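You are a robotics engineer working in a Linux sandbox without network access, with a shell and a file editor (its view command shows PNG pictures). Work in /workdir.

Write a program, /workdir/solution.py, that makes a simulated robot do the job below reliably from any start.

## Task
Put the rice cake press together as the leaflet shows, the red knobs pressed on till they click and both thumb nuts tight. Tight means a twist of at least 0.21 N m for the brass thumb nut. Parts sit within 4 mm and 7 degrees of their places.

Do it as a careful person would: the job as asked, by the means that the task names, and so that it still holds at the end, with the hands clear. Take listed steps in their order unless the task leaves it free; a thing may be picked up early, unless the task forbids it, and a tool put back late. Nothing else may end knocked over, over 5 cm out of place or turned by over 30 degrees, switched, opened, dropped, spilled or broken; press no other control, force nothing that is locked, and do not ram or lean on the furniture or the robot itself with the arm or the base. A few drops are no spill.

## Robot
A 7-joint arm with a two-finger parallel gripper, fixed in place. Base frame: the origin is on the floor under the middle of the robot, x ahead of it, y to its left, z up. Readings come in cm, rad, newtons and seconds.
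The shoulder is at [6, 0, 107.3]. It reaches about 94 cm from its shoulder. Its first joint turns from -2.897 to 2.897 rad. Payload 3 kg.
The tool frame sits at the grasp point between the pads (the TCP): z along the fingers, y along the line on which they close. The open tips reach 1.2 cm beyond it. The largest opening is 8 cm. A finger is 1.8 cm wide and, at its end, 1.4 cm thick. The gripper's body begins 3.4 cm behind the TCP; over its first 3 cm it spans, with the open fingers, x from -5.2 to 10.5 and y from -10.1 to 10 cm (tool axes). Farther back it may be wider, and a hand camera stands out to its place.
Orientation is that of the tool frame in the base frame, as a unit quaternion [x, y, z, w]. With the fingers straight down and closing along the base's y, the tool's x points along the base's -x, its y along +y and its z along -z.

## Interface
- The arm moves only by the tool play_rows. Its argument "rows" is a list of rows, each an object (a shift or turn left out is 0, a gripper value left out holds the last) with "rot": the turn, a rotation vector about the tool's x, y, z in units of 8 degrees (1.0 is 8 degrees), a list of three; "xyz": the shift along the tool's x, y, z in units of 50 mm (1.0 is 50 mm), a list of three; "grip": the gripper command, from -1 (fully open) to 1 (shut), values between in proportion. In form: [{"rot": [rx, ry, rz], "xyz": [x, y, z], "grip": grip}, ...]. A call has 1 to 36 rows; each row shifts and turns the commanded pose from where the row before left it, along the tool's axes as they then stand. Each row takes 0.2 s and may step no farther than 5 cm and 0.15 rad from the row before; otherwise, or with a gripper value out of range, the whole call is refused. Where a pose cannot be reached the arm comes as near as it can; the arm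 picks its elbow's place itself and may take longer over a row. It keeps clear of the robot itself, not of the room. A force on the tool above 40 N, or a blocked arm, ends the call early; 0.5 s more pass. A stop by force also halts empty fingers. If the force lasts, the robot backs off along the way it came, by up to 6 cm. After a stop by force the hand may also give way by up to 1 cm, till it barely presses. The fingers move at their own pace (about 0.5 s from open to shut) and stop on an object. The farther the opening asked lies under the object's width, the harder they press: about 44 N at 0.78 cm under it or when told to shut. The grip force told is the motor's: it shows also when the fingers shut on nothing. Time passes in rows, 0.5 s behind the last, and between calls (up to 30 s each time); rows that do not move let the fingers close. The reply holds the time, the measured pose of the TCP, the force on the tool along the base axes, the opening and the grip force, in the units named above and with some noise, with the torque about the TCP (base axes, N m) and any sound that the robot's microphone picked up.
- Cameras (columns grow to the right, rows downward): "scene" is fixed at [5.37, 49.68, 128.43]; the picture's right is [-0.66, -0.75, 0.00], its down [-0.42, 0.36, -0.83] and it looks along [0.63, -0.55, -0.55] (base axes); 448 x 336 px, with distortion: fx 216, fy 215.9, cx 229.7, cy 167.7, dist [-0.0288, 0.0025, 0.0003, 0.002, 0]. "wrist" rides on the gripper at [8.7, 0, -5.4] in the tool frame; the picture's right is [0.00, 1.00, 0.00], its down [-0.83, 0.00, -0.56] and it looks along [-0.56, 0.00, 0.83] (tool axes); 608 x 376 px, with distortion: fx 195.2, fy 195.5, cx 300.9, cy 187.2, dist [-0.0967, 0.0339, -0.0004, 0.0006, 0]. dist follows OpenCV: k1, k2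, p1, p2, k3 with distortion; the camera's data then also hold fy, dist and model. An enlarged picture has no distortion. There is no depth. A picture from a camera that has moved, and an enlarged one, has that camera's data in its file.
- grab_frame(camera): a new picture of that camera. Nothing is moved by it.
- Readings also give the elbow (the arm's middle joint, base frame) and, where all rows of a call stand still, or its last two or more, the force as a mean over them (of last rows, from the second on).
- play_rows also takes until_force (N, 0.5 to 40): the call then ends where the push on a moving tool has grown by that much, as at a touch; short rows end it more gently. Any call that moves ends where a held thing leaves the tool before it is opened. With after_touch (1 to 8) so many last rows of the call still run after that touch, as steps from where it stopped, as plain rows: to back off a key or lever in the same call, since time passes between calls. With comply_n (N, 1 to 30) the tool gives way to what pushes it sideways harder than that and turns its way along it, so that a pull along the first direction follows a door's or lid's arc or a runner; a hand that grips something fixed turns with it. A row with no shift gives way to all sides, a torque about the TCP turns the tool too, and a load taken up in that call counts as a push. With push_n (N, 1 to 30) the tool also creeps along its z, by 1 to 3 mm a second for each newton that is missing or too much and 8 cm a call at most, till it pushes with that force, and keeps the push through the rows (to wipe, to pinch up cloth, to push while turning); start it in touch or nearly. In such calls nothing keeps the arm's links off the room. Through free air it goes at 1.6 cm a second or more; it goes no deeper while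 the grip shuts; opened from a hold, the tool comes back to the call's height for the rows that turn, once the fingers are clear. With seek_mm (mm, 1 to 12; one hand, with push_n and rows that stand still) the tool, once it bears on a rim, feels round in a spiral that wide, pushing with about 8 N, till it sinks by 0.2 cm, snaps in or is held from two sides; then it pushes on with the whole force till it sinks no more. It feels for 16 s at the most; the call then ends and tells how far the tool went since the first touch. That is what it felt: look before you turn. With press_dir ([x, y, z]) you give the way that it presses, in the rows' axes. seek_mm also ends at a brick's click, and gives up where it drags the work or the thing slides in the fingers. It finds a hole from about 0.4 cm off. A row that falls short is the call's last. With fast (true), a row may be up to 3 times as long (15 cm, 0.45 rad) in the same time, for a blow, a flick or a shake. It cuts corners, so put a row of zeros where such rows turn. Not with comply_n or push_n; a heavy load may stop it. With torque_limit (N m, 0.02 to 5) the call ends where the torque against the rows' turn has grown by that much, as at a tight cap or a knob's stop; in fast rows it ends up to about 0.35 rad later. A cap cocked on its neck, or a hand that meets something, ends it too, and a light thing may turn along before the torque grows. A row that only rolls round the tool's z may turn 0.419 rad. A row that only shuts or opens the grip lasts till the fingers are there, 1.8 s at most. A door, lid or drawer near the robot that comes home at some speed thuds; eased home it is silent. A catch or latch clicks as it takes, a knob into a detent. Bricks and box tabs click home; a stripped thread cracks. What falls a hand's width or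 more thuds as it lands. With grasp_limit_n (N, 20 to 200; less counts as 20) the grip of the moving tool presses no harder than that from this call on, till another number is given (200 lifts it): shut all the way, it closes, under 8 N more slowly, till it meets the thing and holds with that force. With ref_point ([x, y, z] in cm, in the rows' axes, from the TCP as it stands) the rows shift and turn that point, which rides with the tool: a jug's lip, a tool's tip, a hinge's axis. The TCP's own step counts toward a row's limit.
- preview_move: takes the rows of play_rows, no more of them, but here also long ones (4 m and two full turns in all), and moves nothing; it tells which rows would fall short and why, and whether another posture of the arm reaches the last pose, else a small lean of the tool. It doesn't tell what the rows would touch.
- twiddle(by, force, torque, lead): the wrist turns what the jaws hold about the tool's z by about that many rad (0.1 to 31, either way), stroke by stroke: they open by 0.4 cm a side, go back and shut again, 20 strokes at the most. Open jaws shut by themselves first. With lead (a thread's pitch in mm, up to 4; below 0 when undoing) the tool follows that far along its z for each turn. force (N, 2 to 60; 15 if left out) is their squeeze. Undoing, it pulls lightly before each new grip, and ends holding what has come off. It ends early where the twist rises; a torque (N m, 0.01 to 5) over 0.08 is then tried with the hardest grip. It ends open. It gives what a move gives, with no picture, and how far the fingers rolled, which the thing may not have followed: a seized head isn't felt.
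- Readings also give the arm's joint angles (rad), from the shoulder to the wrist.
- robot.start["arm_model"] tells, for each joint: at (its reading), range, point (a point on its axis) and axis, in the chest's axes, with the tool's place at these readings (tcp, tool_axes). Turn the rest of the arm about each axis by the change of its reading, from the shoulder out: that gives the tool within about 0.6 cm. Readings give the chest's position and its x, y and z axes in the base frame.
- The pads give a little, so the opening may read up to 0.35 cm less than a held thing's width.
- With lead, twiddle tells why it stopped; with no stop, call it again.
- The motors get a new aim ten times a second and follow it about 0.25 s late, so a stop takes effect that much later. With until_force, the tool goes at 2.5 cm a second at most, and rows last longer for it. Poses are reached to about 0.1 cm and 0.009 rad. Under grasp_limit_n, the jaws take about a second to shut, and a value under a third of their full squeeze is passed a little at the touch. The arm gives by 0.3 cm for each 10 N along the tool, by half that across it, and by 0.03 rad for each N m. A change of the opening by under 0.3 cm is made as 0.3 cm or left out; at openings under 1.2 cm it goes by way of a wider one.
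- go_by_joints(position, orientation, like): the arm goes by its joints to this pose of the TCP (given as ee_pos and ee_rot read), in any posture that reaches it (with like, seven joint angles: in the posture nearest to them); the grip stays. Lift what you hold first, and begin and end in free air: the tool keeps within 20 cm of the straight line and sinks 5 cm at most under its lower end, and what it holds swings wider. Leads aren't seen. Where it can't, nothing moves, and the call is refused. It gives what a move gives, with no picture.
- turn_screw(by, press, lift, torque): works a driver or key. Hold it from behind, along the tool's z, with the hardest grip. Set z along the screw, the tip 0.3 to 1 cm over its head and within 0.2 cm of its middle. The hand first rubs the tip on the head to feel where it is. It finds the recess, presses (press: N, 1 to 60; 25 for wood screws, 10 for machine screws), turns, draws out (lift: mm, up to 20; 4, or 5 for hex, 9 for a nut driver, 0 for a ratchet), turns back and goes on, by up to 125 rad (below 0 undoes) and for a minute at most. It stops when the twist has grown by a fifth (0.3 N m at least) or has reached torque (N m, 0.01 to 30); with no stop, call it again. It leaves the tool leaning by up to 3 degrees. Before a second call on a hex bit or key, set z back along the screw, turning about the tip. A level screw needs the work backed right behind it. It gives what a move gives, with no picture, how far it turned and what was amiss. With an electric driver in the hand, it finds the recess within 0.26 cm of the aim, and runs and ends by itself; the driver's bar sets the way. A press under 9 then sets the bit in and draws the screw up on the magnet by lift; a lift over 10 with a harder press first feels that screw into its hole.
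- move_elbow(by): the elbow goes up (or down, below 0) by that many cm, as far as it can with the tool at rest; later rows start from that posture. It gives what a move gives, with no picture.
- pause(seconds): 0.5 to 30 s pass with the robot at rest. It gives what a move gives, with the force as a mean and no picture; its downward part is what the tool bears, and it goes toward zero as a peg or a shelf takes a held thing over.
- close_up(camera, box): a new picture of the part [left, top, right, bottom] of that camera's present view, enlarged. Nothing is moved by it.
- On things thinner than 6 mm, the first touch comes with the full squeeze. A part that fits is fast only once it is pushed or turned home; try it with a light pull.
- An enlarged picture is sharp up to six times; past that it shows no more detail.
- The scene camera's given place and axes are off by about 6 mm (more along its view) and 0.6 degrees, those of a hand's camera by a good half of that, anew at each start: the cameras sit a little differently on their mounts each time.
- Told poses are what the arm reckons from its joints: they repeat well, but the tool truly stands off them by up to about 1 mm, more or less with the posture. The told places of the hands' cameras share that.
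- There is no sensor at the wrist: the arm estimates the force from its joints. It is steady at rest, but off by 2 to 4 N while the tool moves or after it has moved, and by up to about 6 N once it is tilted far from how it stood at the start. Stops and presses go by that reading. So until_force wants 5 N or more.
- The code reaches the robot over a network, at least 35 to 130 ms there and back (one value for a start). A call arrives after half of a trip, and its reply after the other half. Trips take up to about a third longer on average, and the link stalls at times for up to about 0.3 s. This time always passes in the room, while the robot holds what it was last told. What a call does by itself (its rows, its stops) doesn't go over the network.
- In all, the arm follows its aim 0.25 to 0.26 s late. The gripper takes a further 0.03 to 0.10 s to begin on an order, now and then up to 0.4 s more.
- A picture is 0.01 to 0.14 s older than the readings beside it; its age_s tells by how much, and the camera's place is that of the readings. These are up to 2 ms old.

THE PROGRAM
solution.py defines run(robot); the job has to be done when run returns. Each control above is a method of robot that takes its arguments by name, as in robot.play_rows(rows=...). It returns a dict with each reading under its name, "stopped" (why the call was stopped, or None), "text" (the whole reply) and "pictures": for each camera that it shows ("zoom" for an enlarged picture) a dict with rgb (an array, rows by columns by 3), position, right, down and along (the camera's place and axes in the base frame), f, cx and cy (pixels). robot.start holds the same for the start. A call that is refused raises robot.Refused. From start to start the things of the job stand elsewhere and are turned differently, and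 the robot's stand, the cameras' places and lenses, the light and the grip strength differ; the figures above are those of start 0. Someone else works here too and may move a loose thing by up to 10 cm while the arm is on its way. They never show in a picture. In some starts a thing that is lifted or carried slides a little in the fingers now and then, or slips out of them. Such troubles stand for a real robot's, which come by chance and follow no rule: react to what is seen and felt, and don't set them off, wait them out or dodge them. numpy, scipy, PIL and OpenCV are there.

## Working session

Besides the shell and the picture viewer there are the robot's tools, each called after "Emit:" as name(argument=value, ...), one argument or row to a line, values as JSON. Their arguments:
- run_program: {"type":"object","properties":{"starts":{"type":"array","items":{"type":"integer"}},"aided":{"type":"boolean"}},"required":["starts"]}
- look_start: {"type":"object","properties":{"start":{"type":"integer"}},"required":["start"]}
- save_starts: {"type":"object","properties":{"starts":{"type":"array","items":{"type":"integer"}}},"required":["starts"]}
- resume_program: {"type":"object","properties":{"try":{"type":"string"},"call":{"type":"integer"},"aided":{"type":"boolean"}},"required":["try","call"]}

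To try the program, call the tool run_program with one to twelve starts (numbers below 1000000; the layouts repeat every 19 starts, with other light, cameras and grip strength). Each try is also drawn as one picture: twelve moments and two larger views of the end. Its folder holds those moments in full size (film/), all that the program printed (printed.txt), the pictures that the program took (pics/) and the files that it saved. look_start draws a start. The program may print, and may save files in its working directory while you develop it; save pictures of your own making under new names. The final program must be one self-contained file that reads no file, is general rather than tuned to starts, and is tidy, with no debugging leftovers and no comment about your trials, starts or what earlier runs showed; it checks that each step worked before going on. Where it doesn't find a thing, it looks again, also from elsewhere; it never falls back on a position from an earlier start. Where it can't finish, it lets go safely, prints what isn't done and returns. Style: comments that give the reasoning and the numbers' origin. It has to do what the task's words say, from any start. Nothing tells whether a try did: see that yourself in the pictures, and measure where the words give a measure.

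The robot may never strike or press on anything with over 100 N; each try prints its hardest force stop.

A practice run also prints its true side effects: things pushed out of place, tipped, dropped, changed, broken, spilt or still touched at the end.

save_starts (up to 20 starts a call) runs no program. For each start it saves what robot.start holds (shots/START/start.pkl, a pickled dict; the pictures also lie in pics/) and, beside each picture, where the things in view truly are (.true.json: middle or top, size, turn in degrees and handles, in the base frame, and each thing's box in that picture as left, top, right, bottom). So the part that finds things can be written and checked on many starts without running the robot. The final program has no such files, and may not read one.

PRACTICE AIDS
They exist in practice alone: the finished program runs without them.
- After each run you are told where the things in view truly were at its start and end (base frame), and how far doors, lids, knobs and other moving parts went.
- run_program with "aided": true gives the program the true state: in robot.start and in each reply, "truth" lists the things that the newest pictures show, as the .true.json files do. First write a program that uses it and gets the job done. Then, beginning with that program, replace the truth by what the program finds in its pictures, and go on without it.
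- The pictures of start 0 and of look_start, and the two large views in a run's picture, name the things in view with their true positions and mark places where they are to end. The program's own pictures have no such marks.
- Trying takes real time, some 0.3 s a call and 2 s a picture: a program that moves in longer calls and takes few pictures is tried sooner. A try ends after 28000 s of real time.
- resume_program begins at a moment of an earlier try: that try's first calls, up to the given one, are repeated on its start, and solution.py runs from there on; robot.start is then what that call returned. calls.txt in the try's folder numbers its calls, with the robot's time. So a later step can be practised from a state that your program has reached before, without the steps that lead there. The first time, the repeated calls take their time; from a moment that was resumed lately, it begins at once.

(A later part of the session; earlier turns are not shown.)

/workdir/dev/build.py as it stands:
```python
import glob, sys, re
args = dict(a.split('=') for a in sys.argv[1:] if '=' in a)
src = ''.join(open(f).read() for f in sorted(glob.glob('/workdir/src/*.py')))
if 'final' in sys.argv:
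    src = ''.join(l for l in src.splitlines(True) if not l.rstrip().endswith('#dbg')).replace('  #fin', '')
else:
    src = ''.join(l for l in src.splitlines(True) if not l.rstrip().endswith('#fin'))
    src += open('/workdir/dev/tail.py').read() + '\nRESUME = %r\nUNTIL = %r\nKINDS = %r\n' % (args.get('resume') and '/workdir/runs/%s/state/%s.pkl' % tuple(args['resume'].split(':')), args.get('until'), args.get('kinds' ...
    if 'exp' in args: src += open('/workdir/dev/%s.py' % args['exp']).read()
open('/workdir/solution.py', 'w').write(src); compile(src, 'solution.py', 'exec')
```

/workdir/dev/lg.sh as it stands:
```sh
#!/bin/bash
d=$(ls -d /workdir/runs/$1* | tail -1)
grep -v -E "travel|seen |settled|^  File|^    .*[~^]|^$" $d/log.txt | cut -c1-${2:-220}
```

Emit:
resume_program(
  try="061_start49",
  call=132,
)

```text
start 49: the program ran to its end; ended at 398 s after 81 calls; force stops 0; side effects: none; picture: runs/065_start49/film.png
truly, at the start (base frame, cm): press base middle [51.2, 59.8, 81.1], turned -39.0 degrees; green mould plate middle [45.6, 46.1, 73.5], turned 143.0 degrees; yellow press bar middle [36.6, 41.9, 73.6], turned -45.0 degrees; wooden top bar middle [33.3, 38.2, 73.6], turned -45.0 degrees; steel mould ring middle [5.1, 64.6, 74.2], turned -8.0 degrees; white tamper middle [60.2, 30.6, 76.7], turned -43.0 degrees; steel mould ring middle [28.4, 83.7, 74.2], turned 89.0 degrees; white tamper middle [52.6, 18.3, 76.7], turned -140.0 degrees; steel mould ring middle [21.2, 61.1, 74.2], turned -158.0 degrees; white tamper middle [75.4, 25.1, 76.7], turned 41.0 degrees; steel mould ring middle [14.0, 76.8, 74.2], turned -37.0 degrees; white tamper middle [60.2, 15.2, 76.7], turned 117.0 degrees; guide tube middle [24.9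, 74.4, 79.4], turned -67.0 degrees; guide tube middle [27.2, 68.9, 79.4], turned -67.0 degrees; red knob middle [65.4, 40.8, 73.9], turned -69.0 degrees; red knob middle [69.8, 28.8, 73.9], turned 2.0 degrees
truly, at the end (base frame, cm): press base middle [51.2, 59.8, 81.1], turned -39.0 degrees; green mould plate middle [51.1, 59.9, 74.8], turned 141.0 degrees; yellow press bar middle [36.6, 41.9, 73.6], turned -45.0 degrees; wooden top bar middle [33.3, 38.2, 73.6], turned -45.0 degrees; steel mould ring middle [48.4, 62.0, 75.5], turned -173.0 degrees; white tamper middle [60.2, 30.6, 76.7], turned -43.0 degrees; steel mould ring middle [59.1, 53.5, 75.5], turned 13.0 degrees; white tamper middle [52.6, 18.3, 76.7], turned -140.0 degrees; steel mould ring middle [43.1, 66.3, 75.5], turned -59.0 degrees; white tamper middle [75.4, 25.1, 76.7], turned 41.0 degrees; steel mould ring middle [53.8, 57.8, 75.5], turned -64.0 degrees; white tamper middle [60.2, 15.2, 76.7], turned 117.0 degrees; guide tube middle [8.7, 71.9, 78.2], turned -56.0 degrees; guide tube middle [39.3, 52.8, 78.2], turned -80.0 degrees; red knob middle [65.4, 40.8, 73.9], turned -69.0 degrees; red knob middle [69.8, 28.8, 73.9], turned 2.0 degrees
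Looking again, since the ring is not where it was.
```

```bash
cd /workdir; dev/lg.sh 065_start49 400 | grep -E "TROUBLE|CLEAR|DRAG|aside|inspect|grasp|=====|after" | cut -c1-200
```

```text
 127   243 ===== ring3
 127   243 CLEAR ring [28.41 83.76 73.  ]
 129   248 TROUBLE the ring is not where it was [28.17 82.83 93.44] 8.0 
 142   270 CLEAR ring [32.98 86.84 73.  ]
 142   270 CLEAR for it tube [24.83 74.41 74.2 ]
 144   286 grasp tube 128 0 68.1
 155   303 aside tube [ 8.7  71.96 73.  ] -37 0.02 tilt 0 0 lean 0.0 q [ 1.4   0.85  0.16  1.46 -0.16  0.85 -2.14]
 157   306 CLEAR ring [32.98 86.84 73.  ]
 157   306 CLEAR for it tube [27.19 68.88 74.2 ]
 159   310 grasp tube 131 0 63.4
 170   327 aside tube [39.26 52.71 73.  ] -37 0.0 tilt 0 0 lean 0.0 q [ 0.99  0.59  0.02  1.92 -0.01  0.63 -2.33]
 172   330 CLEAR ring [32.98 86.84 73.  ]
 175   347 DRAG ring True [-3.  -5.2  0. ] [-2.81 -5.28 -0.24] -45
 184   358 inspect ring [30.9 83.2 74.2] 0.0 -> [29.71 81.66 74.15] lean 1 0.92
 186   367 grasp ring 184 -22 70.9
 207   396 after ring [ 0.    0.06 -0.02] 0.85 0.0
 208   398 ===== tamper0
```

```bash
cd /workdir; rm -rf src_bak11; cp -r src src_bak11; python3 dev/build.py final; awk '/-- pictures|-- seeing|-- picture/{f=1} f' solution.py | head -0; cat src/20_view.py src/40_fit.py | grep -v "#dbg"
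```

```text
# ---------------------------------------------------------------- pictures

# Colour mixes that are zero on the table's wood in light or shade, once a picture is divided by
# the wood's colour. Being linear, they keep an edge where it is under blur.
WHITE = np.array([-1.0, 0.0, 1.0], np.float32)
GREEN = np.array([-1.0, 1.0, 0.0], np.float32)
RED = -GREEN
YELLOW = np.array([0.5, 0.5, -1.0], np.float32)
BRIGHT = np.array([1.0, 1.0, 1.0], np.float32) / 3
ANY = np.zeros(3, np.float32)               # stands for a change of any colour, either way
COLOURS = {"base": "pale", "plate": "green", "ring": "pale", "tamper": "pale", "tube": "pale", "press bar": "yellow",
           "knob": "red", "top bar": "brown", "nut": "yellow", "holder": "brown"}
PALM_EDGE = (2.6, 0.0, -3.2)                # in the tool frame, with 2 mm to spare


def sample(image, pixels):
    pixels = np.clip(pixels, -9, 9999).astype(np.float32)
    return cv2.remap(image, pixels[..., 0], pixels[..., 1], cv2.INTER_LINEAR, borderMode=cv2.BORDER_REPLICATE)


def told_pose(picture):
    axes = np.stack([picture[name] for name in ("right", "down", "along")], 1)
    return Pose(picture["position"], Rotation.from_matrix(axes))


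def wood_colour(rgb):
    """The table's colour in a picture: the commonest brown."""
    px = cv2.blur(np.asarray(rgb, np.float32), (3, 3))[::3, ::3].reshape(-1, 3) + 1.0
    hue = np.log(px[:, :2] / px[:, 1:])
    brown = (hue[:, 0] > 0.12) & (hue[:, 0] < 0.6) & (hue[:, 1] > 0.22) & (hue[:, 1] < 0.85) & (px[:, 1] > 40)
    if brown.sum() < 200:
        return np.array([160.0, 120.0, 76.0], np.float32)
    px, hue = px[brown], hue[brown]
    middle = np.median(hue, axis=0)
    for _ in range(4):
        near = np.linalg.norm(hue - middle, axis=1) < 0.06
        if near.any():
            middle = hue[near].mean(axis=0)
    return np.median(px[near] if near.any() else px, axis=0).astype(np.float32)


def exposure(image):
    """How bright the table comes out in this picture, since the camera sets its own exposure."""
    px = image[::4, ::4].reshape(-1, 3)
    bright = px @ BRIGHT
    table = np.ptp(px, axis=1) < 0.12 * bright
    return float(np.clip(np.percentile(bright[table], 60), 0.6, 1.4)) if table.mean() > 0.1 else 1.0


class Picture:
    """An `image` that is scaled by the table's colour."""

    @property
    def bright(self):
        return self.image @ BRIGHT

    def hue(self, mix):
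        """How much of a colour each place has, whatever its light."""
        return (self.image @ mix) / (self.bright + 0.1)

    def neutral(self):
        """White plastic, paper and bare steel."""
        return (self.hue(WHITE) > 0.24) & (np.abs(self.hue(GREEN) - 0.15) < 0.2)

    def brassy(self):
        """Yellow paint and brass, which glints greenish pale."""
        green = self.hue(GREEN)
        return (self.hue(YELLOW) + 1.5 * green > 0.25) & (green < 0.35) & (self.hue(WHITE) < 0.15)

    def coloured(self, colour):
        """Where the picture has one of the parts' `COLOURS`."""
        if colour == "brown":               # a little redder than the table, so it is given by degrees
            return np.clip(self.hue(RED) / 0.12, 0, 1) * ~self.coloured("red")
        if colour in ("red", "green"):
            return self.hue(RED) > 0.6 if colour == "red" else self.hue(GREEN) > 0.45
        return self.brassy() if colour == "yellow" else self.neutral()


class View(Picture):
    """A picture with the pose of its camera (right, down, along)."""

    def __init__(self, picture, camera, wood, tool=None):
        self.image = np.asarray(picture["rgb"], np.float32) / wood
        self.image /= exposure(self.image)
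        self.camera = camera
        self.tool = tool                    # where the hand stood, if the camera rides on it
        self.focal = np.array([picture["f"], picture.get("fy", picture["f"])], float)
        self.centre = np.array([picture["cx"], picture["cy"]], float)
        self.dist = picture.get("dist")

    @property
    def place(self):
        return self.camera.place

    def slopes(self, points):
        d = (points - self.place) @ self.camera.turn.as_matrix()
        return d[..., :2] / np.maximum(d[..., 2:], 1e-3)

    def project(self, points):
        s = self.slopes(points)
        if self.dist is not None:
            s = np.clip(s, -5.0, 5.0)
            k1, k2, p1, p2, _ = self.dist
            x, y = s[..., 0], s[..., 1]
            r2 = x * x + y * y
            k = 1 + k1 * r2 + k2 * r2 * r2
            s = np.stack([x * k + 2 * p1 * x * y + p2 * (r2 + 2 * x * x),
                          y * k + 2 * p2 * x * y + p1 * (r2 + 2 * y * y)], -1)
        return self.centre + self.focal * s

    def grain(self, points):
        """The size of a pixel at these points."""
        return ((points - self.place) @ self.camera.axis(2)) / self.focal[0]

    def holds(self, points, margin=2.0):
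        """Which points lie within the picture's frame, and short of the palm, which fills its lower end."""
        uv, slopes = self.project(points), self.slopes(points)
        size = np.array(self.image.shape[1::-1])
        palm = np.inf if self.tool is None else self.slopes(self.tool.apply(PALM_EDGE))[1]
        return ((uv > margin) & (uv < size - 1 - margin) & (np.abs(slopes) < 2.0)).all(-1) & (slopes[..., 1] < palm)

    def shows(self, points):
        """Which points lie in the picture and above the part of it that the fingers take up."""
        seen = self.holds(points)
        return seen if self.tool is None else seen & (self.slopes(points)[..., 1] < 0.24)

    def colours(self, points):
        """The picture's colours at a two-dimensional array of points."""
        return sample(self.image, self.project(points))


class Plan(Picture):
    """A level plane as seen from straight above, each place from the view most nearly over it."""

    def __init__(self, views, middle, z, half, step):
        self.step = step
        self.corner = at_height(middle, z) - [half, half, 0.0]
        ticks = np.arange(0.0, 2 * half + step / 2, step, dtype=np.float32)
        self.points = self.corner + np.stack([*np.meshgrid(ticks, ticks), np.zeros((len(ticks),) * 2)], -1)
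        self.image = np.ones(self.points.shape, np.float32)
        self.slant = np.full(self.points.shape[:2], np.inf)
        for view in views:
            slant = np.linalg.norm(self.points[..., :2] - view.place[:2], axis=-1) / (view.place[2] - z)
            better = view.shows(self.points) & (slant < self.slant)
            self.image[better] = view.colours(self.points)[better]
            self.slant[better] = slant[better]
        self.seen = np.isfinite(self.slant)

    def point(self, col, row):
        return self.corner + [col * self.step, row * self.step, 0.0]

    def sample(self, field, points):
        cells = (np.asarray(points)[..., :2] - self.corner[:2]) / self.step
        return ndimage.map_coordinates(field.astype(np.float32), [cells[..., 1], cells[..., 0]], order=1)

    def kernel(self, inner, outer):
        n = int(outer / self.step) + 1
        r = np.hypot(*np.mgrid[-n:n + 1, -n:n + 1]) * self.step
        return ((r >= inner) & (r <= outer)).astype(np.uint8)

    def around(self, field, inner, outer):
        """The mean of a field over a ring about each place."""
        kernel = self.kernel(inner, outer).astype(np.float32)
        return cv2.filter2D(field.astype(np.float32), -1, kernel / kernel.sum())

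    def opened(self, mask, radius):
        return cv2.morphologyEx(mask.astype(np.uint8), cv2.MORPH_OPEN, self.kernel(0, radius))

    def closed(self, mask, radius):
        return cv2.morphologyEx(mask.astype(np.uint8), cv2.MORPH_CLOSE, self.kernel(0, radius))

    def peaks(self, score, least, apart):
        """Places and scores of the local maxima; a flat top counts by its middle."""
        score = np.where(self.seen, score, 0).astype(np.float32)
        size = 2 * int(apart / self.step) + 1
        top = (score > least) & (score > cv2.dilate(score, np.ones((size, size), np.uint8)) - 0.02)
        count, labels, _, middles = cv2.connectedComponentsWithStats(top.astype(np.uint8))
        found = sorted(((float(score[labels == i].max()), *middles[i]) for i in range(1, count)), reverse=True)
        kept = []
        for value, col, row in found:
            if all(flat_distance(self.point(col, row), p) > apart for p, _ in kept):
                kept.append((self.point(col, row), value))
        return kept

    def patches(self, mask):
        """Middle, yaw, length, width and area of each patch of a mask."""
        for outline in cv2.findContours(mask.astype(np.uint8), cv2.RETR_EXTERNAL, cv2.CHAIN_APPROX_SIMPLE)[0]:
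            (col, row), (a, b), yaw = cv2.minAreaRect(outline)
            yield (self.point(col, row), yaw if a > b else yaw + 90, (max(a, b) + 1) * self.step,
                   (min(a, b) + 1) * self.step, cv2.contourArea(outline) * self.step ** 2)

    def wood(self):
        return self.seen & (np.abs(self.hue(WHITE)) < 0.22) & (np.abs(self.hue(GREEN)) < 0.22)


# ---------------------------------------------------------------- measuring things by their edges

# An edge is a row of points, each with the edge's direction, the direction across it and the
# colour mix that falls off that way: an array of shape (points, 4, 3) in the part's own frame.

def rim(radius, z, mix=ANY, x=0.0, hole=False):
    angles = np.linspace(0, 2 * np.pi, int(np.clip(30 * radius, 24, 60)), endpoint=False)
    out = np.stack([np.cos(angles), np.sin(angles), 0 * angles], 1)
    return np.stack([radius * out + [x, 0, z], np.cross(UP, out), -out if hole else out, 0 * out + mix], 1)


def straight(start, end, out, mix=ANY, spacing=0.25):
    start, end = np.array(start, float), np.array(end, float)
    length = np.linalg.norm(end - start)
    points = np.linspace(start, end, max(3, int(length / spacing)))
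    return np.stack(np.broadcast_arrays(points, (end - start) / length, np.array(out, float), mix), 1)


def flanks(radius, low, high, eye, mix=ANY):
    """The two outlines of an upright cylinder as seen from `eye`."""
    away = np.hypot(eye[0], eye[1])
    if away < radius + 2.0:
        return np.zeros((0, 4, 3))
    spacing = 0.08 * np.linalg.norm(eye - high * UP) / away     # even in the picture, however steep the view
    outs = [heading(bearing(eye) + side * np.degrees(np.arccos(radius / away))) for side in (-1, 1)]
    return np.vstack([straight(radius * o + low * UP, radius * o + high * UP, o, mix, spacing) for o in outs])


def facing(edges, eye):
    """How far the wall under each point of a top edge is turned to the eye, as a slope."""
    sight = eye - edges[:, 0]
    return (sight * edges[:, 2]).sum(1) / np.abs(sight[:, 2])


def slab_edges(kind, eye):
    length, width, top, holes = SLABS[kind]
    mix = {"plate": GREEN, "press bar": YELLOW}.get(kind, ANY)
    x, y = length / 2, width / 2
    edges = np.vstack([straight([0.2 - x, s * y, top], [x - 0.2, s * y, top], [0, s, 0], mix, 0.6) for s in (-1, 1)]
                      + [straight([s * x, 0.2 - y, top], [s * x, y - 0.2, top], [s, 0, 0], mix) for s in (-1, 1)])
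    # Where a wall shows, its foot makes a second edge close by; so only edges over a hidden wall
    # count. Small holes are dark all over and count whole.
    edges = [edges[facing(edges, eye) < 0.01]]
    for at, radius in holes:
        hole = rim(radius, top, BRIGHT if radius < 1 else mix, at, hole=True)
        edges.append(hole if radius < 1 else hole[facing(hole, eye) < 0.01])
    return np.vstack(edges)


def edges_of(kind, eye):
    """The edges of a part that show from `eye`, which is given in the part's frame."""
    if kind.startswith("fallen "):
        kind = kind[len("fallen "):]
        return box_outline(kind, eye) if kind in SLABS else turned_outline(kind, eye)
    if kind in SLABS:
        return slab_edges(kind, eye)
    if kind == "cup":                       # one of the plate's large holes, from the plate's underside
        return rim(2.447, 1.0, GREEN, hole=True)
    if kind == "pin":                       # all that shows of a tamper under the press bar
        return np.vstack([rim(0.2, 7.4), rim(0.4, 7.15)])
    if kind == "ring":
        return np.vstack([rim(2.39, 2.4), rim(2.19, 2.4)])
    if kind == "tamper":
        return np.vstack([rim(2.12, 1.6), rim(0.9, 5.0), rim(0.2, 7.4), flanks(2.12, 0.2, 1.5, eye),
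                          flanks(0.4, 5.6, 7.0, eye)])
    if kind == "stem":                      # all that shows clearly of a tamper in its ring
        return np.vstack([rim(0.9, 5.0), rim(0.2, 7.4), flanks(0.9, 3.6, 4.9, eye), flanks(0.4, 5.6, 7.0, eye)])
    if kind == "tube":                      # its wall mirrors the table and shows only faintly
        return np.vstack([rim(0.8, 10.41), rim(0.46, 10.41), flanks(0.8, 0.2, 10.2, eye)[::3]])
    if kind == "knob":
        # Its top is rounded by 0.35 cm; the outline lies where the line of sight grazes that.
        crown, foot = rim(0.74, 1.55, RED), rim(1.07, 0.03, RED)
        crown = crown[facing(crown, eye) < 0.02]
        crown[:, 2] -= facing(crown, eye)[:, None] * UP
        crown[:, 2] /= np.linalg.norm(crown[:, 2], axis=1, keepdims=True)
        crown[:, 0] += 0.35 * crown[:, 2]
        return np.vstack([crown, crown, foot[facing(foot, eye) > 0.02], flanks(1.09, 0.1, 1.4, eye, RED)])
    if kind == "nut":
        return np.vstack([rim(1.4, 1.6), rim(0.4, 1.6, BRIGHT, hole=True)])
    if kind == "wheel":                     # a nut on its post, which fills the hole
        foot = rim(1.45, 0.62, YELLOW)
        return np.vstack([rim(1.42, 1.6), foot[facing(foot, eye) > 0.02], flanks(1.47, 0.7, 1.5, eye, YELLOW)])
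    return np.vstack([rim(0.3, 16.2), rim(0.4, 16.1)])      # a post's flat tip and its chamfer


class Trace:
    """The edges of a part at a supposed pose, laid over one picture."""

    def __init__(self, view, kind, pose):
        edges = edges_of(kind, pose.inv().apply(view.place))
        edges = edges[view.holds(pose.apply(edges[:, 0]))]
        self.view, self.points, self.mix = view, edges[:, 0], edges[:, 3]
        self.pixels, along, out = (view.project(pose.apply(self.points + 0.01 * d))
                                   for d in (0, edges[:, 1], edges[:, 2]))
        across = (along - self.pixels)[:, ::-1] * [1, -1]
        across *= np.where((across * (out - self.pixels)).sum(1) < 0, -1, 1)[:, None]
        self.across = across / (np.linalg.norm(across, axis=1)[:, None] + 1e-9)
        self.grain = view.grain(pose.apply(self.points))
        self.found = np.zeros(len(edges), bool)

    def fall(self, change):
        """How well a change of colour (points, samples, 3) suits each point."""
        signed = np.einsum("psc,pc->ps", change, self.mix)
        return np.where(self.mix.any(1)[:, None], signed, np.linalg.norm(change, axis=2) * 0.6)

    def score(self, pose, shifts, step):
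        """For each shift of the part, how much of an edge lies under the points."""
        blur = max(0.8, 0.6 * step / np.median(self.grain))
        image = cv2.GaussianBlur(self.view.image, (0, 0), blur)
        pixels = self.view.project(pose.apply(self.points)[:, None] + shifts)
        side = 1.2 * blur * self.across[:, None]
        fall = self.fall(sample(image, pixels - side) - sample(image, pixels + side))
        return (fall / (np.abs(fall) + 0.2)).sum(0)

    def snap(self, reach):
        """Moves each point to the best edge within `reach` of it, the nearer the better."""
        span = np.maximum(reach / self.grain, 2.5)
        ticks = np.linspace(-1.5, 1.5, 61)
        offsets = span[:, None] * ticks
        profile = sample(self.view.image, self.pixels[:, None] + offsets[..., None] * self.across[:, None])
        sigma = max(0.9 / np.median(span), 0.08) / 0.05
        fall = self.fall(-2.5 * sigma * ndimage.gaussian_filter1d(profile, sigma, axis=1, order=1))
        peak = (fall >= np.roll(fall, 1, 1)) & (fall > np.roll(fall, -1, 1)) & (np.abs(ticks) <= 1)
        best = (np.sqrt(np.maximum(fall, 0)) * peak * np.exp(-ticks ** 2)).argmax(1).clip(1, 59)
        rows = np.arange(len(best))
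        a, b, c = (fall[rows, best + k] for k in (-1, 0, 1))
        between = np.clip((c - a) / (2 * (2 * b - a - c) + 1e-9), -1, 1)
        self.pixels = self.pixels + (span * (ticks[best] + 0.05 * between))[:, None] * self.across
        self.found = peak[rows, best] & (b > 0.05)      # the table's grain stays under 0.05
        return self

    def misses(self, pose):
        """How far each edge that was found lies from the part's own."""
        miss = ((self.view.project(pose.apply(self.points)) - self.pixels) * self.across).sum(1)
        return (miss * self.grain)[self.found]

    def support(self, pose, within=0.025):
        """The share of the part's edges that the picture bears out, to `within` or to a pixel."""
        near = np.abs(self.misses(pose)) < np.maximum(within, self.grain[self.found])
        return near.sum() / max(len(self.points), 20)


def shifts_in(first, second, half, step):
    ticks = np.arange(-half, half + step / 2, step)
    return (ticks[:, None, None] * first + ticks[None, :, None] * second).reshape(-1, 3)


def fit(views, kind, pose, free, shifts=None, step=0.05, reaches=(0.1, 0.06, 0.04)):
    """Fits a part's edges to pictures; returns its pose and how well they bear it out.

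    `free` numbers the shifts and turns (in the part's axes) that may change. `shifts`, spaced by
    `step`, are tried first, since the edges are followed only as far as the first of `reaches`.
    """
    traces = [trace for trace in (Trace(view, kind, pose) for view in views) if len(trace.points) > 10]
    if not traces:
        return pose, 0.0
    if shifts is not None:
        score = sum(trace.score(pose, shifts, step) for trace in traces)
        # Along a plain edge any shift scores alike; the smallest is taken.
        pose = pose.shifted(shifts[(score * (1 - 0.1 * np.linalg.norm(shifts, axis=1))).argmax()])
    basis = np.eye(6)[list(free)]
    for reach in reaches:
        traces = [trace.snap(reach) for trace in (Trace(view, kind, pose) for view in views) if len(trace.points) > 10]
        if sum(trace.found.sum() for trace in traces) < 12:
            return pose, 0.0

        def misses(x):
            # The last terms hold still whatever the edges leave open.
            moved = pose.nudged(x @ basis)
            return np.concatenate([trace.misses(moved) for trace in traces] + [0.05 * x])

        pose = pose.nudged(least_squares(misses, np.zeros(len(basis)), loss="cauchy", f_scale=reach / 4,
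                                         x_scale="jac", max_nfev=8).x @ basis)
    return pose, float(np.mean([trace.support(pose, 0.6 * reaches[-1]) for trace in traces]))


def fit_upright(view, kind, pose, low, high):
    """Fits a part that may have slid along its upright by `low` to `high`; a bar may also lean along its length."""
    shifts = np.outer(np.arange(low, high, 0.05), pose.axis(2))
    if kind not in SLABS:
        return fit([view], kind, pose, (1, 2), shifts)
    leans = np.array([0.0, -3.0, 3.0, -7.0, 7.0])
    fits = [fit([view], kind, pose * leaning(lean), (1, 2, 4), shifts) for lean in leans]
    return fits[int(np.argmax([support for _, support in fits] - 0.03 * np.abs(leans) ** 0.5))]


def calibrate(views, mount, plate):
    """Finds how the camera sits on the hand from pictures of the resting plate taken all round it.

    Returns the mount, the plate's pose and the support of the worst picture.
    """
    basis = np.eye(6)[[0, 1, 5]]

    def placed(x):
        for view in views:
            view.camera = view.tool * mount.nudged(x[:6])
        return plate.nudged(x[6:] @ basis)

    for reach in (1.4, 0.7, 0.3, 0.15, 0.08):
        placed(np.zeros(9))
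        traces = [Trace(view, "plate", plate).snap(reach) for view in views]

        def misses(x):
            moved = placed(x)
            return np.concatenate([trace.misses(moved) for trace in traces] + [0.01 * x])

        x = least_squares(misses, np.zeros(9), loss="cauchy", f_scale=reach / 4, x_scale="jac", max_nfev=15).x
        plate, mount = placed(x), mount.nudged(x[:6])
    return mount, plate, min(trace.support(plate) for trace in traces)
```

```bash
cd /workdir; grep -v "#dbg" src/47_fallen.py; grep -n -i "start \|trial\|run \|debug\|log(\|keep(\|open(" solution.py | head -20
```

```text
# ---------------------------------------------------------------- parts that have fallen

def turned_outline(kind, eye):
    """The edges of a round part that show from any side: outlines, and sharp corners that face the eye."""
    section = np.array(SECTIONS[kind])
    runs = np.roll(section, -1, axis=0) - section
    normals = runs[:, ::-1] * [1, -1] / np.linalg.norm(runs, axis=1, keepdims=True)
    edges = []
    for (radius, z), before, after, run in zip(section, np.roll(normals, 1, axis=0), normals, runs):
        if radius > 0 and before[0] * after[1] > before[1] * after[0]:
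            circle = rim(radius, z)
            sight = eye - circle[:, 0]
            sight = np.stack([(sight * circle[:, 2]).sum(1), sight[:, 2]], 1)
            first, second = sight @ before > 0, sight @ after > 0
            edges.append(circle[(first != second) | (first & (before @ after < 0.5))])
        if after[0] > 0.99:
            edges.append(flanks(radius, z + 0.1, z + run[1] - 0.1, eye))
    edges = np.vstack(edges)
    # Each line of sight is followed for 6 cm through a map of the section, with cells of 0.2 mm.
    solid = cv2.fillPoly(np.zeros((600, 150), np.uint8), [(50 * section + [0, 25]).astype(np.int32)], 1)
    solid = cv2.erode(solid, np.ones((5, 5)))
    sight = eye - edges[:, 0]
    sight /= np.linalg.norm(sight, axis=1, keepdims=True)
    rays = edges[:, :1] + np.arange(0.1, 6.0, 0.1)[:, None] * sight[:, None]
    cells = np.stack([np.hypot(rays[..., 0], rays[..., 1]), rays[..., 2] + 0.5], -1) * 50
    return edges[~sample(solid, cells).any(1)]


def box_outline(kind, eye):
    """The edges of a flat part that show from any side."""
    *size, holes = SLABS[kind]
    half, middle, axes = np.array(size) / 2, size[2] / 2 * UP, np.eye(3)
    edges = []
    for (along, i, j), a, b in itertools.product(((0, 1, 2), (1, 2, 0), (2, 0, 1)), (-1, 1), (-1, 1)):
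        if a * (eye - middle)[i] > half[i] or b * (eye - middle)[j] > half[j]:
            out = a * axes[i] + b * axes[j]
            centre, run = middle + half * out, half * axes[along]
            edges.append(straight(centre - run, centre + run, out, spacing=0.6 if along == 0 else 0.25))
    return np.vstack(edges + [rim(radius, size[2] * (eye[2] > 0), x=x) for x, radius in holes])


def edge_ways(image):
    """The edges in a picture, as vectors at twice their angle, so that light-to-dark and dark-to-light add up."""
    image = cv2.GaussianBlur(image, (0, 0), 0.8)
    dx, dy = (np.atleast_3d(cv2.Sobel(image, cv2.CV_32F, *order, scale=1 / 8)) for order in ((1, 0), (0, 1)))
    xx, yy, xy = ((a * b).sum(2, keepdims=True) for a, b in ((dx, dx), (dy, dy), (dx, dy)))
    return np.dstack([xx - yy, 2 * xy]) / (xx + yy + 0.06 ** 2)         # soft shadows change by less than 0.06 a pixel


def edge_field(view, kind, grain):
    """The edges on and round all that has a part's colour, blurred by 2 mm."""
    colour = cv2.GaussianBlur(view.coloured(COLOURS[kind]).astype(np.float32), (0, 0), 0.08 / grain)
    near = np.clip(4 * cv2.GaussianBlur(colour, (0, 0), 0.13 / grain), 0.2, 1.0)[..., None]
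    ways = edge_ways(view.image) * near
    if kind == "nut":                       # its knurls would drown its outline
        ways = 0.2 * ways + edge_ways(colour)
    return cv2.GaussianBlur(ways, (0, 0), 0.22 / grain)


def ways_to_lie(kind, yaw):
    """Turns of a part so close together that its far end moves by about 8 mm from one to the next."""
    if kind in SLABS:
        angles = itertools.product(yaw + np.arange(-6, 7, 2), np.arange(-28, 29, 4), (-20, 0, 20, 90))
        return Rotation.from_euler("ZYX", list(angles), degrees=True)
    step = min(np.degrees(0.8 / np.linalg.norm(SHELLS[kind] - height_of(kind) / 2 * UP, axis=1).max()), 20.0)
    leans = [lean for lean in np.linspace(0, 180, 2 * int(90 / step) + 1) if lean < 91 or kind not in REVERSIBLE]
    angles = [(around, lean) for lean in leans
              for around in np.linspace(0, 360, 1 + int(360 * np.sin(np.radians(lean)) / step), endpoint=False)]
    return Rotation.from_euler("ZY", angles, degrees=True)


def hole_shown(views, knob):
    """How well the views agree that a knob has its dark hole at its foot; its outline is alike either way up."""
    rings = np.array([rim(radius, 0.0)[:, 0] for radius in (0.1, 0.2, 0.6, 0.7)])
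    agree = 0.0
    for view, (end, hollow) in itertools.product(views, ((knob, 1), (turned_over("knob", knob), -1))):
        sight = end.place - view.place
        red = view.colours(end.apply(rings))[..., 0]
        squarely = max(sight @ end.axis(2) / np.linalg.norm(sight), 0.0) ** 2
        agree += hollow * squarely * (0.8 - red[:2].mean() / red[2:].mean())
    return agree


def find_fallen(views, kind, floor, others):
    """The pose of a part that lies anyhow within 3 cm of the pose `floor` and up to 4 cm over it, and its support.

    A bar lies about along the floor's x. The `others` of its kind are passed over.
    """
    fields = [edge_field(view, kind, view.grain(floor.place)) for view in views]
    ticks = np.arange(-3.0, 3.1, 0.4)
    shifts = np.array(list(itertools.product(ticks, ticks, np.arange(-2.0, 2.1, 0.5))), np.float32)
    tries = []
    for turn in ways_to_lie(kind, floor.yaw):
        pose = Pose(floor.place, turn)
        pose = pose.shifted(at_height(floor.place - middle_of(kind, pose), 2.0 - turn.apply(SHELLS[kind])[:, 2].min()))
        score = np.zeros(len(shifts))
        for view, field in zip(views, fields):
            trace = Trace(view, "fallen " + kind, pose)
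            some = slice(None, None, len(trace.points) // 50 + 1)
            points, pixels, (x, y) = pose.apply(trace.points[some])[:, None], trace.pixels[some], trace.across[some].T
            if len(points) > 10:
                slopes = (view.project(points + np.eye(3)) - view.project(points - np.eye(3))).astype(np.float32) / 2
                found = sample(field, pixels[:, None].astype(np.float32) + shifts @ slopes)
                score += ((x * x - y * y) @ found[..., 0] + 2 * x * y @ found[..., 1]) / len(points)
        for other in others:
            apart = np.linalg.norm(middle_of(kind, pose) + shifts - middle_of(kind, other.pose), axis=1)
            score[apart < 0.7 * width_of(kind)] = 0
        tries.append((score.max(), pose.shifted(shifts[score.argmax()])))

    def refined(pose):
        free = range(6 if kind in SLABS else 5)
        pose, support = fit(views, "fallen " + kind, pose, free, reaches=(0.45, 0.3, 0.15, 0.1, 0.1))
        apart = [np.linalg.norm(middle_of(kind, pose) - middle_of(kind, other.pose)) for other in others]
        return pose, support * (min(apart, default=np.inf) > 1.0)

    fits = [refined(pose) for _, pose in sorted(tries, key=lambda found: -found[0])[:12]]
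    if kind not in SLABS:                   # most parts land as they stood, and steel shows little of its wall then
        for z in (0.0, SLABS["holder"][2]):
            pose, _ = fit(views, kind, floor.shifted(z * UP), (0, 1), shifts_in(X, Y, 3.0, 0.15), 0.15, (0.3, 0.15))
            fits.append(refined(pose))
    for _ in range(2):                      # a glint may pass for an edge; so the fit is also begun beside it
        pose, support = max(fits, key=lambda found: found[1])
        fits += [refined(pose.shifted(by)) for by in 0.5 * np.vstack([np.eye(3), -np.eye(3)])]
    pose, support = max(fits, key=lambda found: found[1])
    if kind in REVERSIBLE:
        return pose if pose.axis(2)[2] > 0 else turned_over(kind, pose), support
    return max((pose, support), refined(turned_over(kind, pose)),
               key=lambda found: found[1] + (hole_shown(views, found[0]) / 2 if kind == "knob" else 0.0))


def strips(plan, field, kind):
    """The places and yaws at which a bar covers more of a field than lies beside it, with their scores."""
    length, width = SLABS[kind][:2]
    ticks = np.arange(-int(length / 2 / plan.step) - 5, int(length / 2 / plan.step) + 6) * plan.step
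    cells = np.stack([*np.meshgrid(ticks, ticks), np.zeros((len(ticks),) * 2)], -1)
    scores = []
    for yaw in range(0, 180, 3):
        along, across = np.abs(cells @ heading(yaw)) - length / 2, np.abs(cells @ heading(yaw + 90)) - width / 2
        on, beside = (along < 0) & (across < 0), (along < 0) & (np.abs(across - 1.0) < 0.7)
        kernel = on / on.sum() - beside / beside.sum()
        scores.append(cv2.filter2D(field.astype(np.float32), -1, kernel.astype(np.float32)))
    for place, score in plan.peaks(np.max(scores, axis=0), 0.2, 8.0):
        yield standing(at_height(place, TABLE), 3 * np.argmax([plan.sample(each, [place]) for each in scores])), score


def suspects(room, views, kind):
    """Poses on the table near which something of a part's colour lies that is none of the known things,
    each with a score of up to 1."""
    found = []
    for view in views:
        plan = Plan([view], view.place, TABLE + 1.5, 45.0, 0.25 if kind in SLABS else 0.15)

        def cells(points):
            """Where points show in the plan."""
            sight = points - view.place
            hits = view.place + sight * (plan.corner[2] - view.place[2]) / sight[:, 2:]
            return np.rint((hits - plan.corner)[:, :2] / plan.step).astype(np.int32)

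        free = np.zeros(plan.seen.shape, np.uint8)
        cv2.fillConvexPoly(free, cells(np.insert(room.table, 2, TABLE, axis=1)), 1)
        if room.leaflet is not None:
            cv2.fillConvexPoly(free, cv2.convexHull(cells(room.leaflet_edges())), 0)
        known = [thing.points() for thing in room.things if COLOURS[thing.kind] == COLOURS[kind]]
        for cell in cells(np.vstack([room.clutter, *known])):
            cv2.circle(free, cell.tolist(), 1, 0, -1)
        field = plan.coloured(COLOURS[kind]) * cv2.erode(free, plan.kernel(0, 0.9)) * plan.seen
        if kind in SLABS:
            sights = strips(plan, field, kind)
        else:
            # How far the part reaches from its middle, and the least area (cm2) that it shows in the open
            radius, area = {"ring": (2.7, 3.0), "tamper": (3.5, 10.0), "tube": (5.0, 10.0)}.get(kind, (1.5, 3.0))
            field = field if kind == "ring" else plan.opened(field, 0.2)
            shown = plan.around(field, 0, radius) * np.pi * radius ** 2 / area
            sights = [(standing(at_height(place, TABLE)), min(score, 1.0))
                      for place, score in plan.peaks(shown, 0.2, radius + 1)]
        # Of several sights of one thing, the fullest and steepest places it best.
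        found += [(pose, score - flat_distance(pose.place, view.place) / 200) for pose, score in sights
                  if room.leaflet_gap(pose.place) > 0 and flat_distance(pose.place, SHOULDER) < 95]
    kept = []
    for pose, score in sorted(found, key=lambda sight: -sight[1]):
        if all(flat_distance(pose.place, other.place) > 3.5 for other, _ in kept):
            kept.append((pose, score))
    return kept
202:    hue = np.log(px[:, :2] / px[:, 1:])
735:    for (radius, z), before, after, run in zip(section, np.roll(normals, 1, axis=0), normals, runs):
763:            centre, run = middle + half * out, half * axes[along]
1349:            start = at_height(middle + ((points - middle) @ way).min() * way - 1.6 * way, top - 1.1)
1351:            tool = Pose(start + (tips_under(tilt) * UP - 1.2 * at_height(hand.apply(UP), 0.0)), hand)
1454:        start = self.pose
```

```bash
cd /workdir; df -h /workdir | tail -1; du -sh runs; python3 dev/build.py final; md5sum solution.py; cp solution.py final_v11.py; tail -12 solution.py
```

```text
/dev/vda        252G   22G   60G  27% /
21G	runs
79cb04f351b0b29c602fc2522c008378  solution.py
                self.hands.let_go()
        arm.back_out(8.0)


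def run(robot):
    job = Job(robot)
    try:
        job.build()
        print("The press is put together: the knobs have clicked and both nuts are tight.")
    except job.mishaps as trouble:
        print(f"Giving up, since {trouble}. Not done: {', '.join(kind for kind, _ in job.todo)}.")
    job.withdraw()
```

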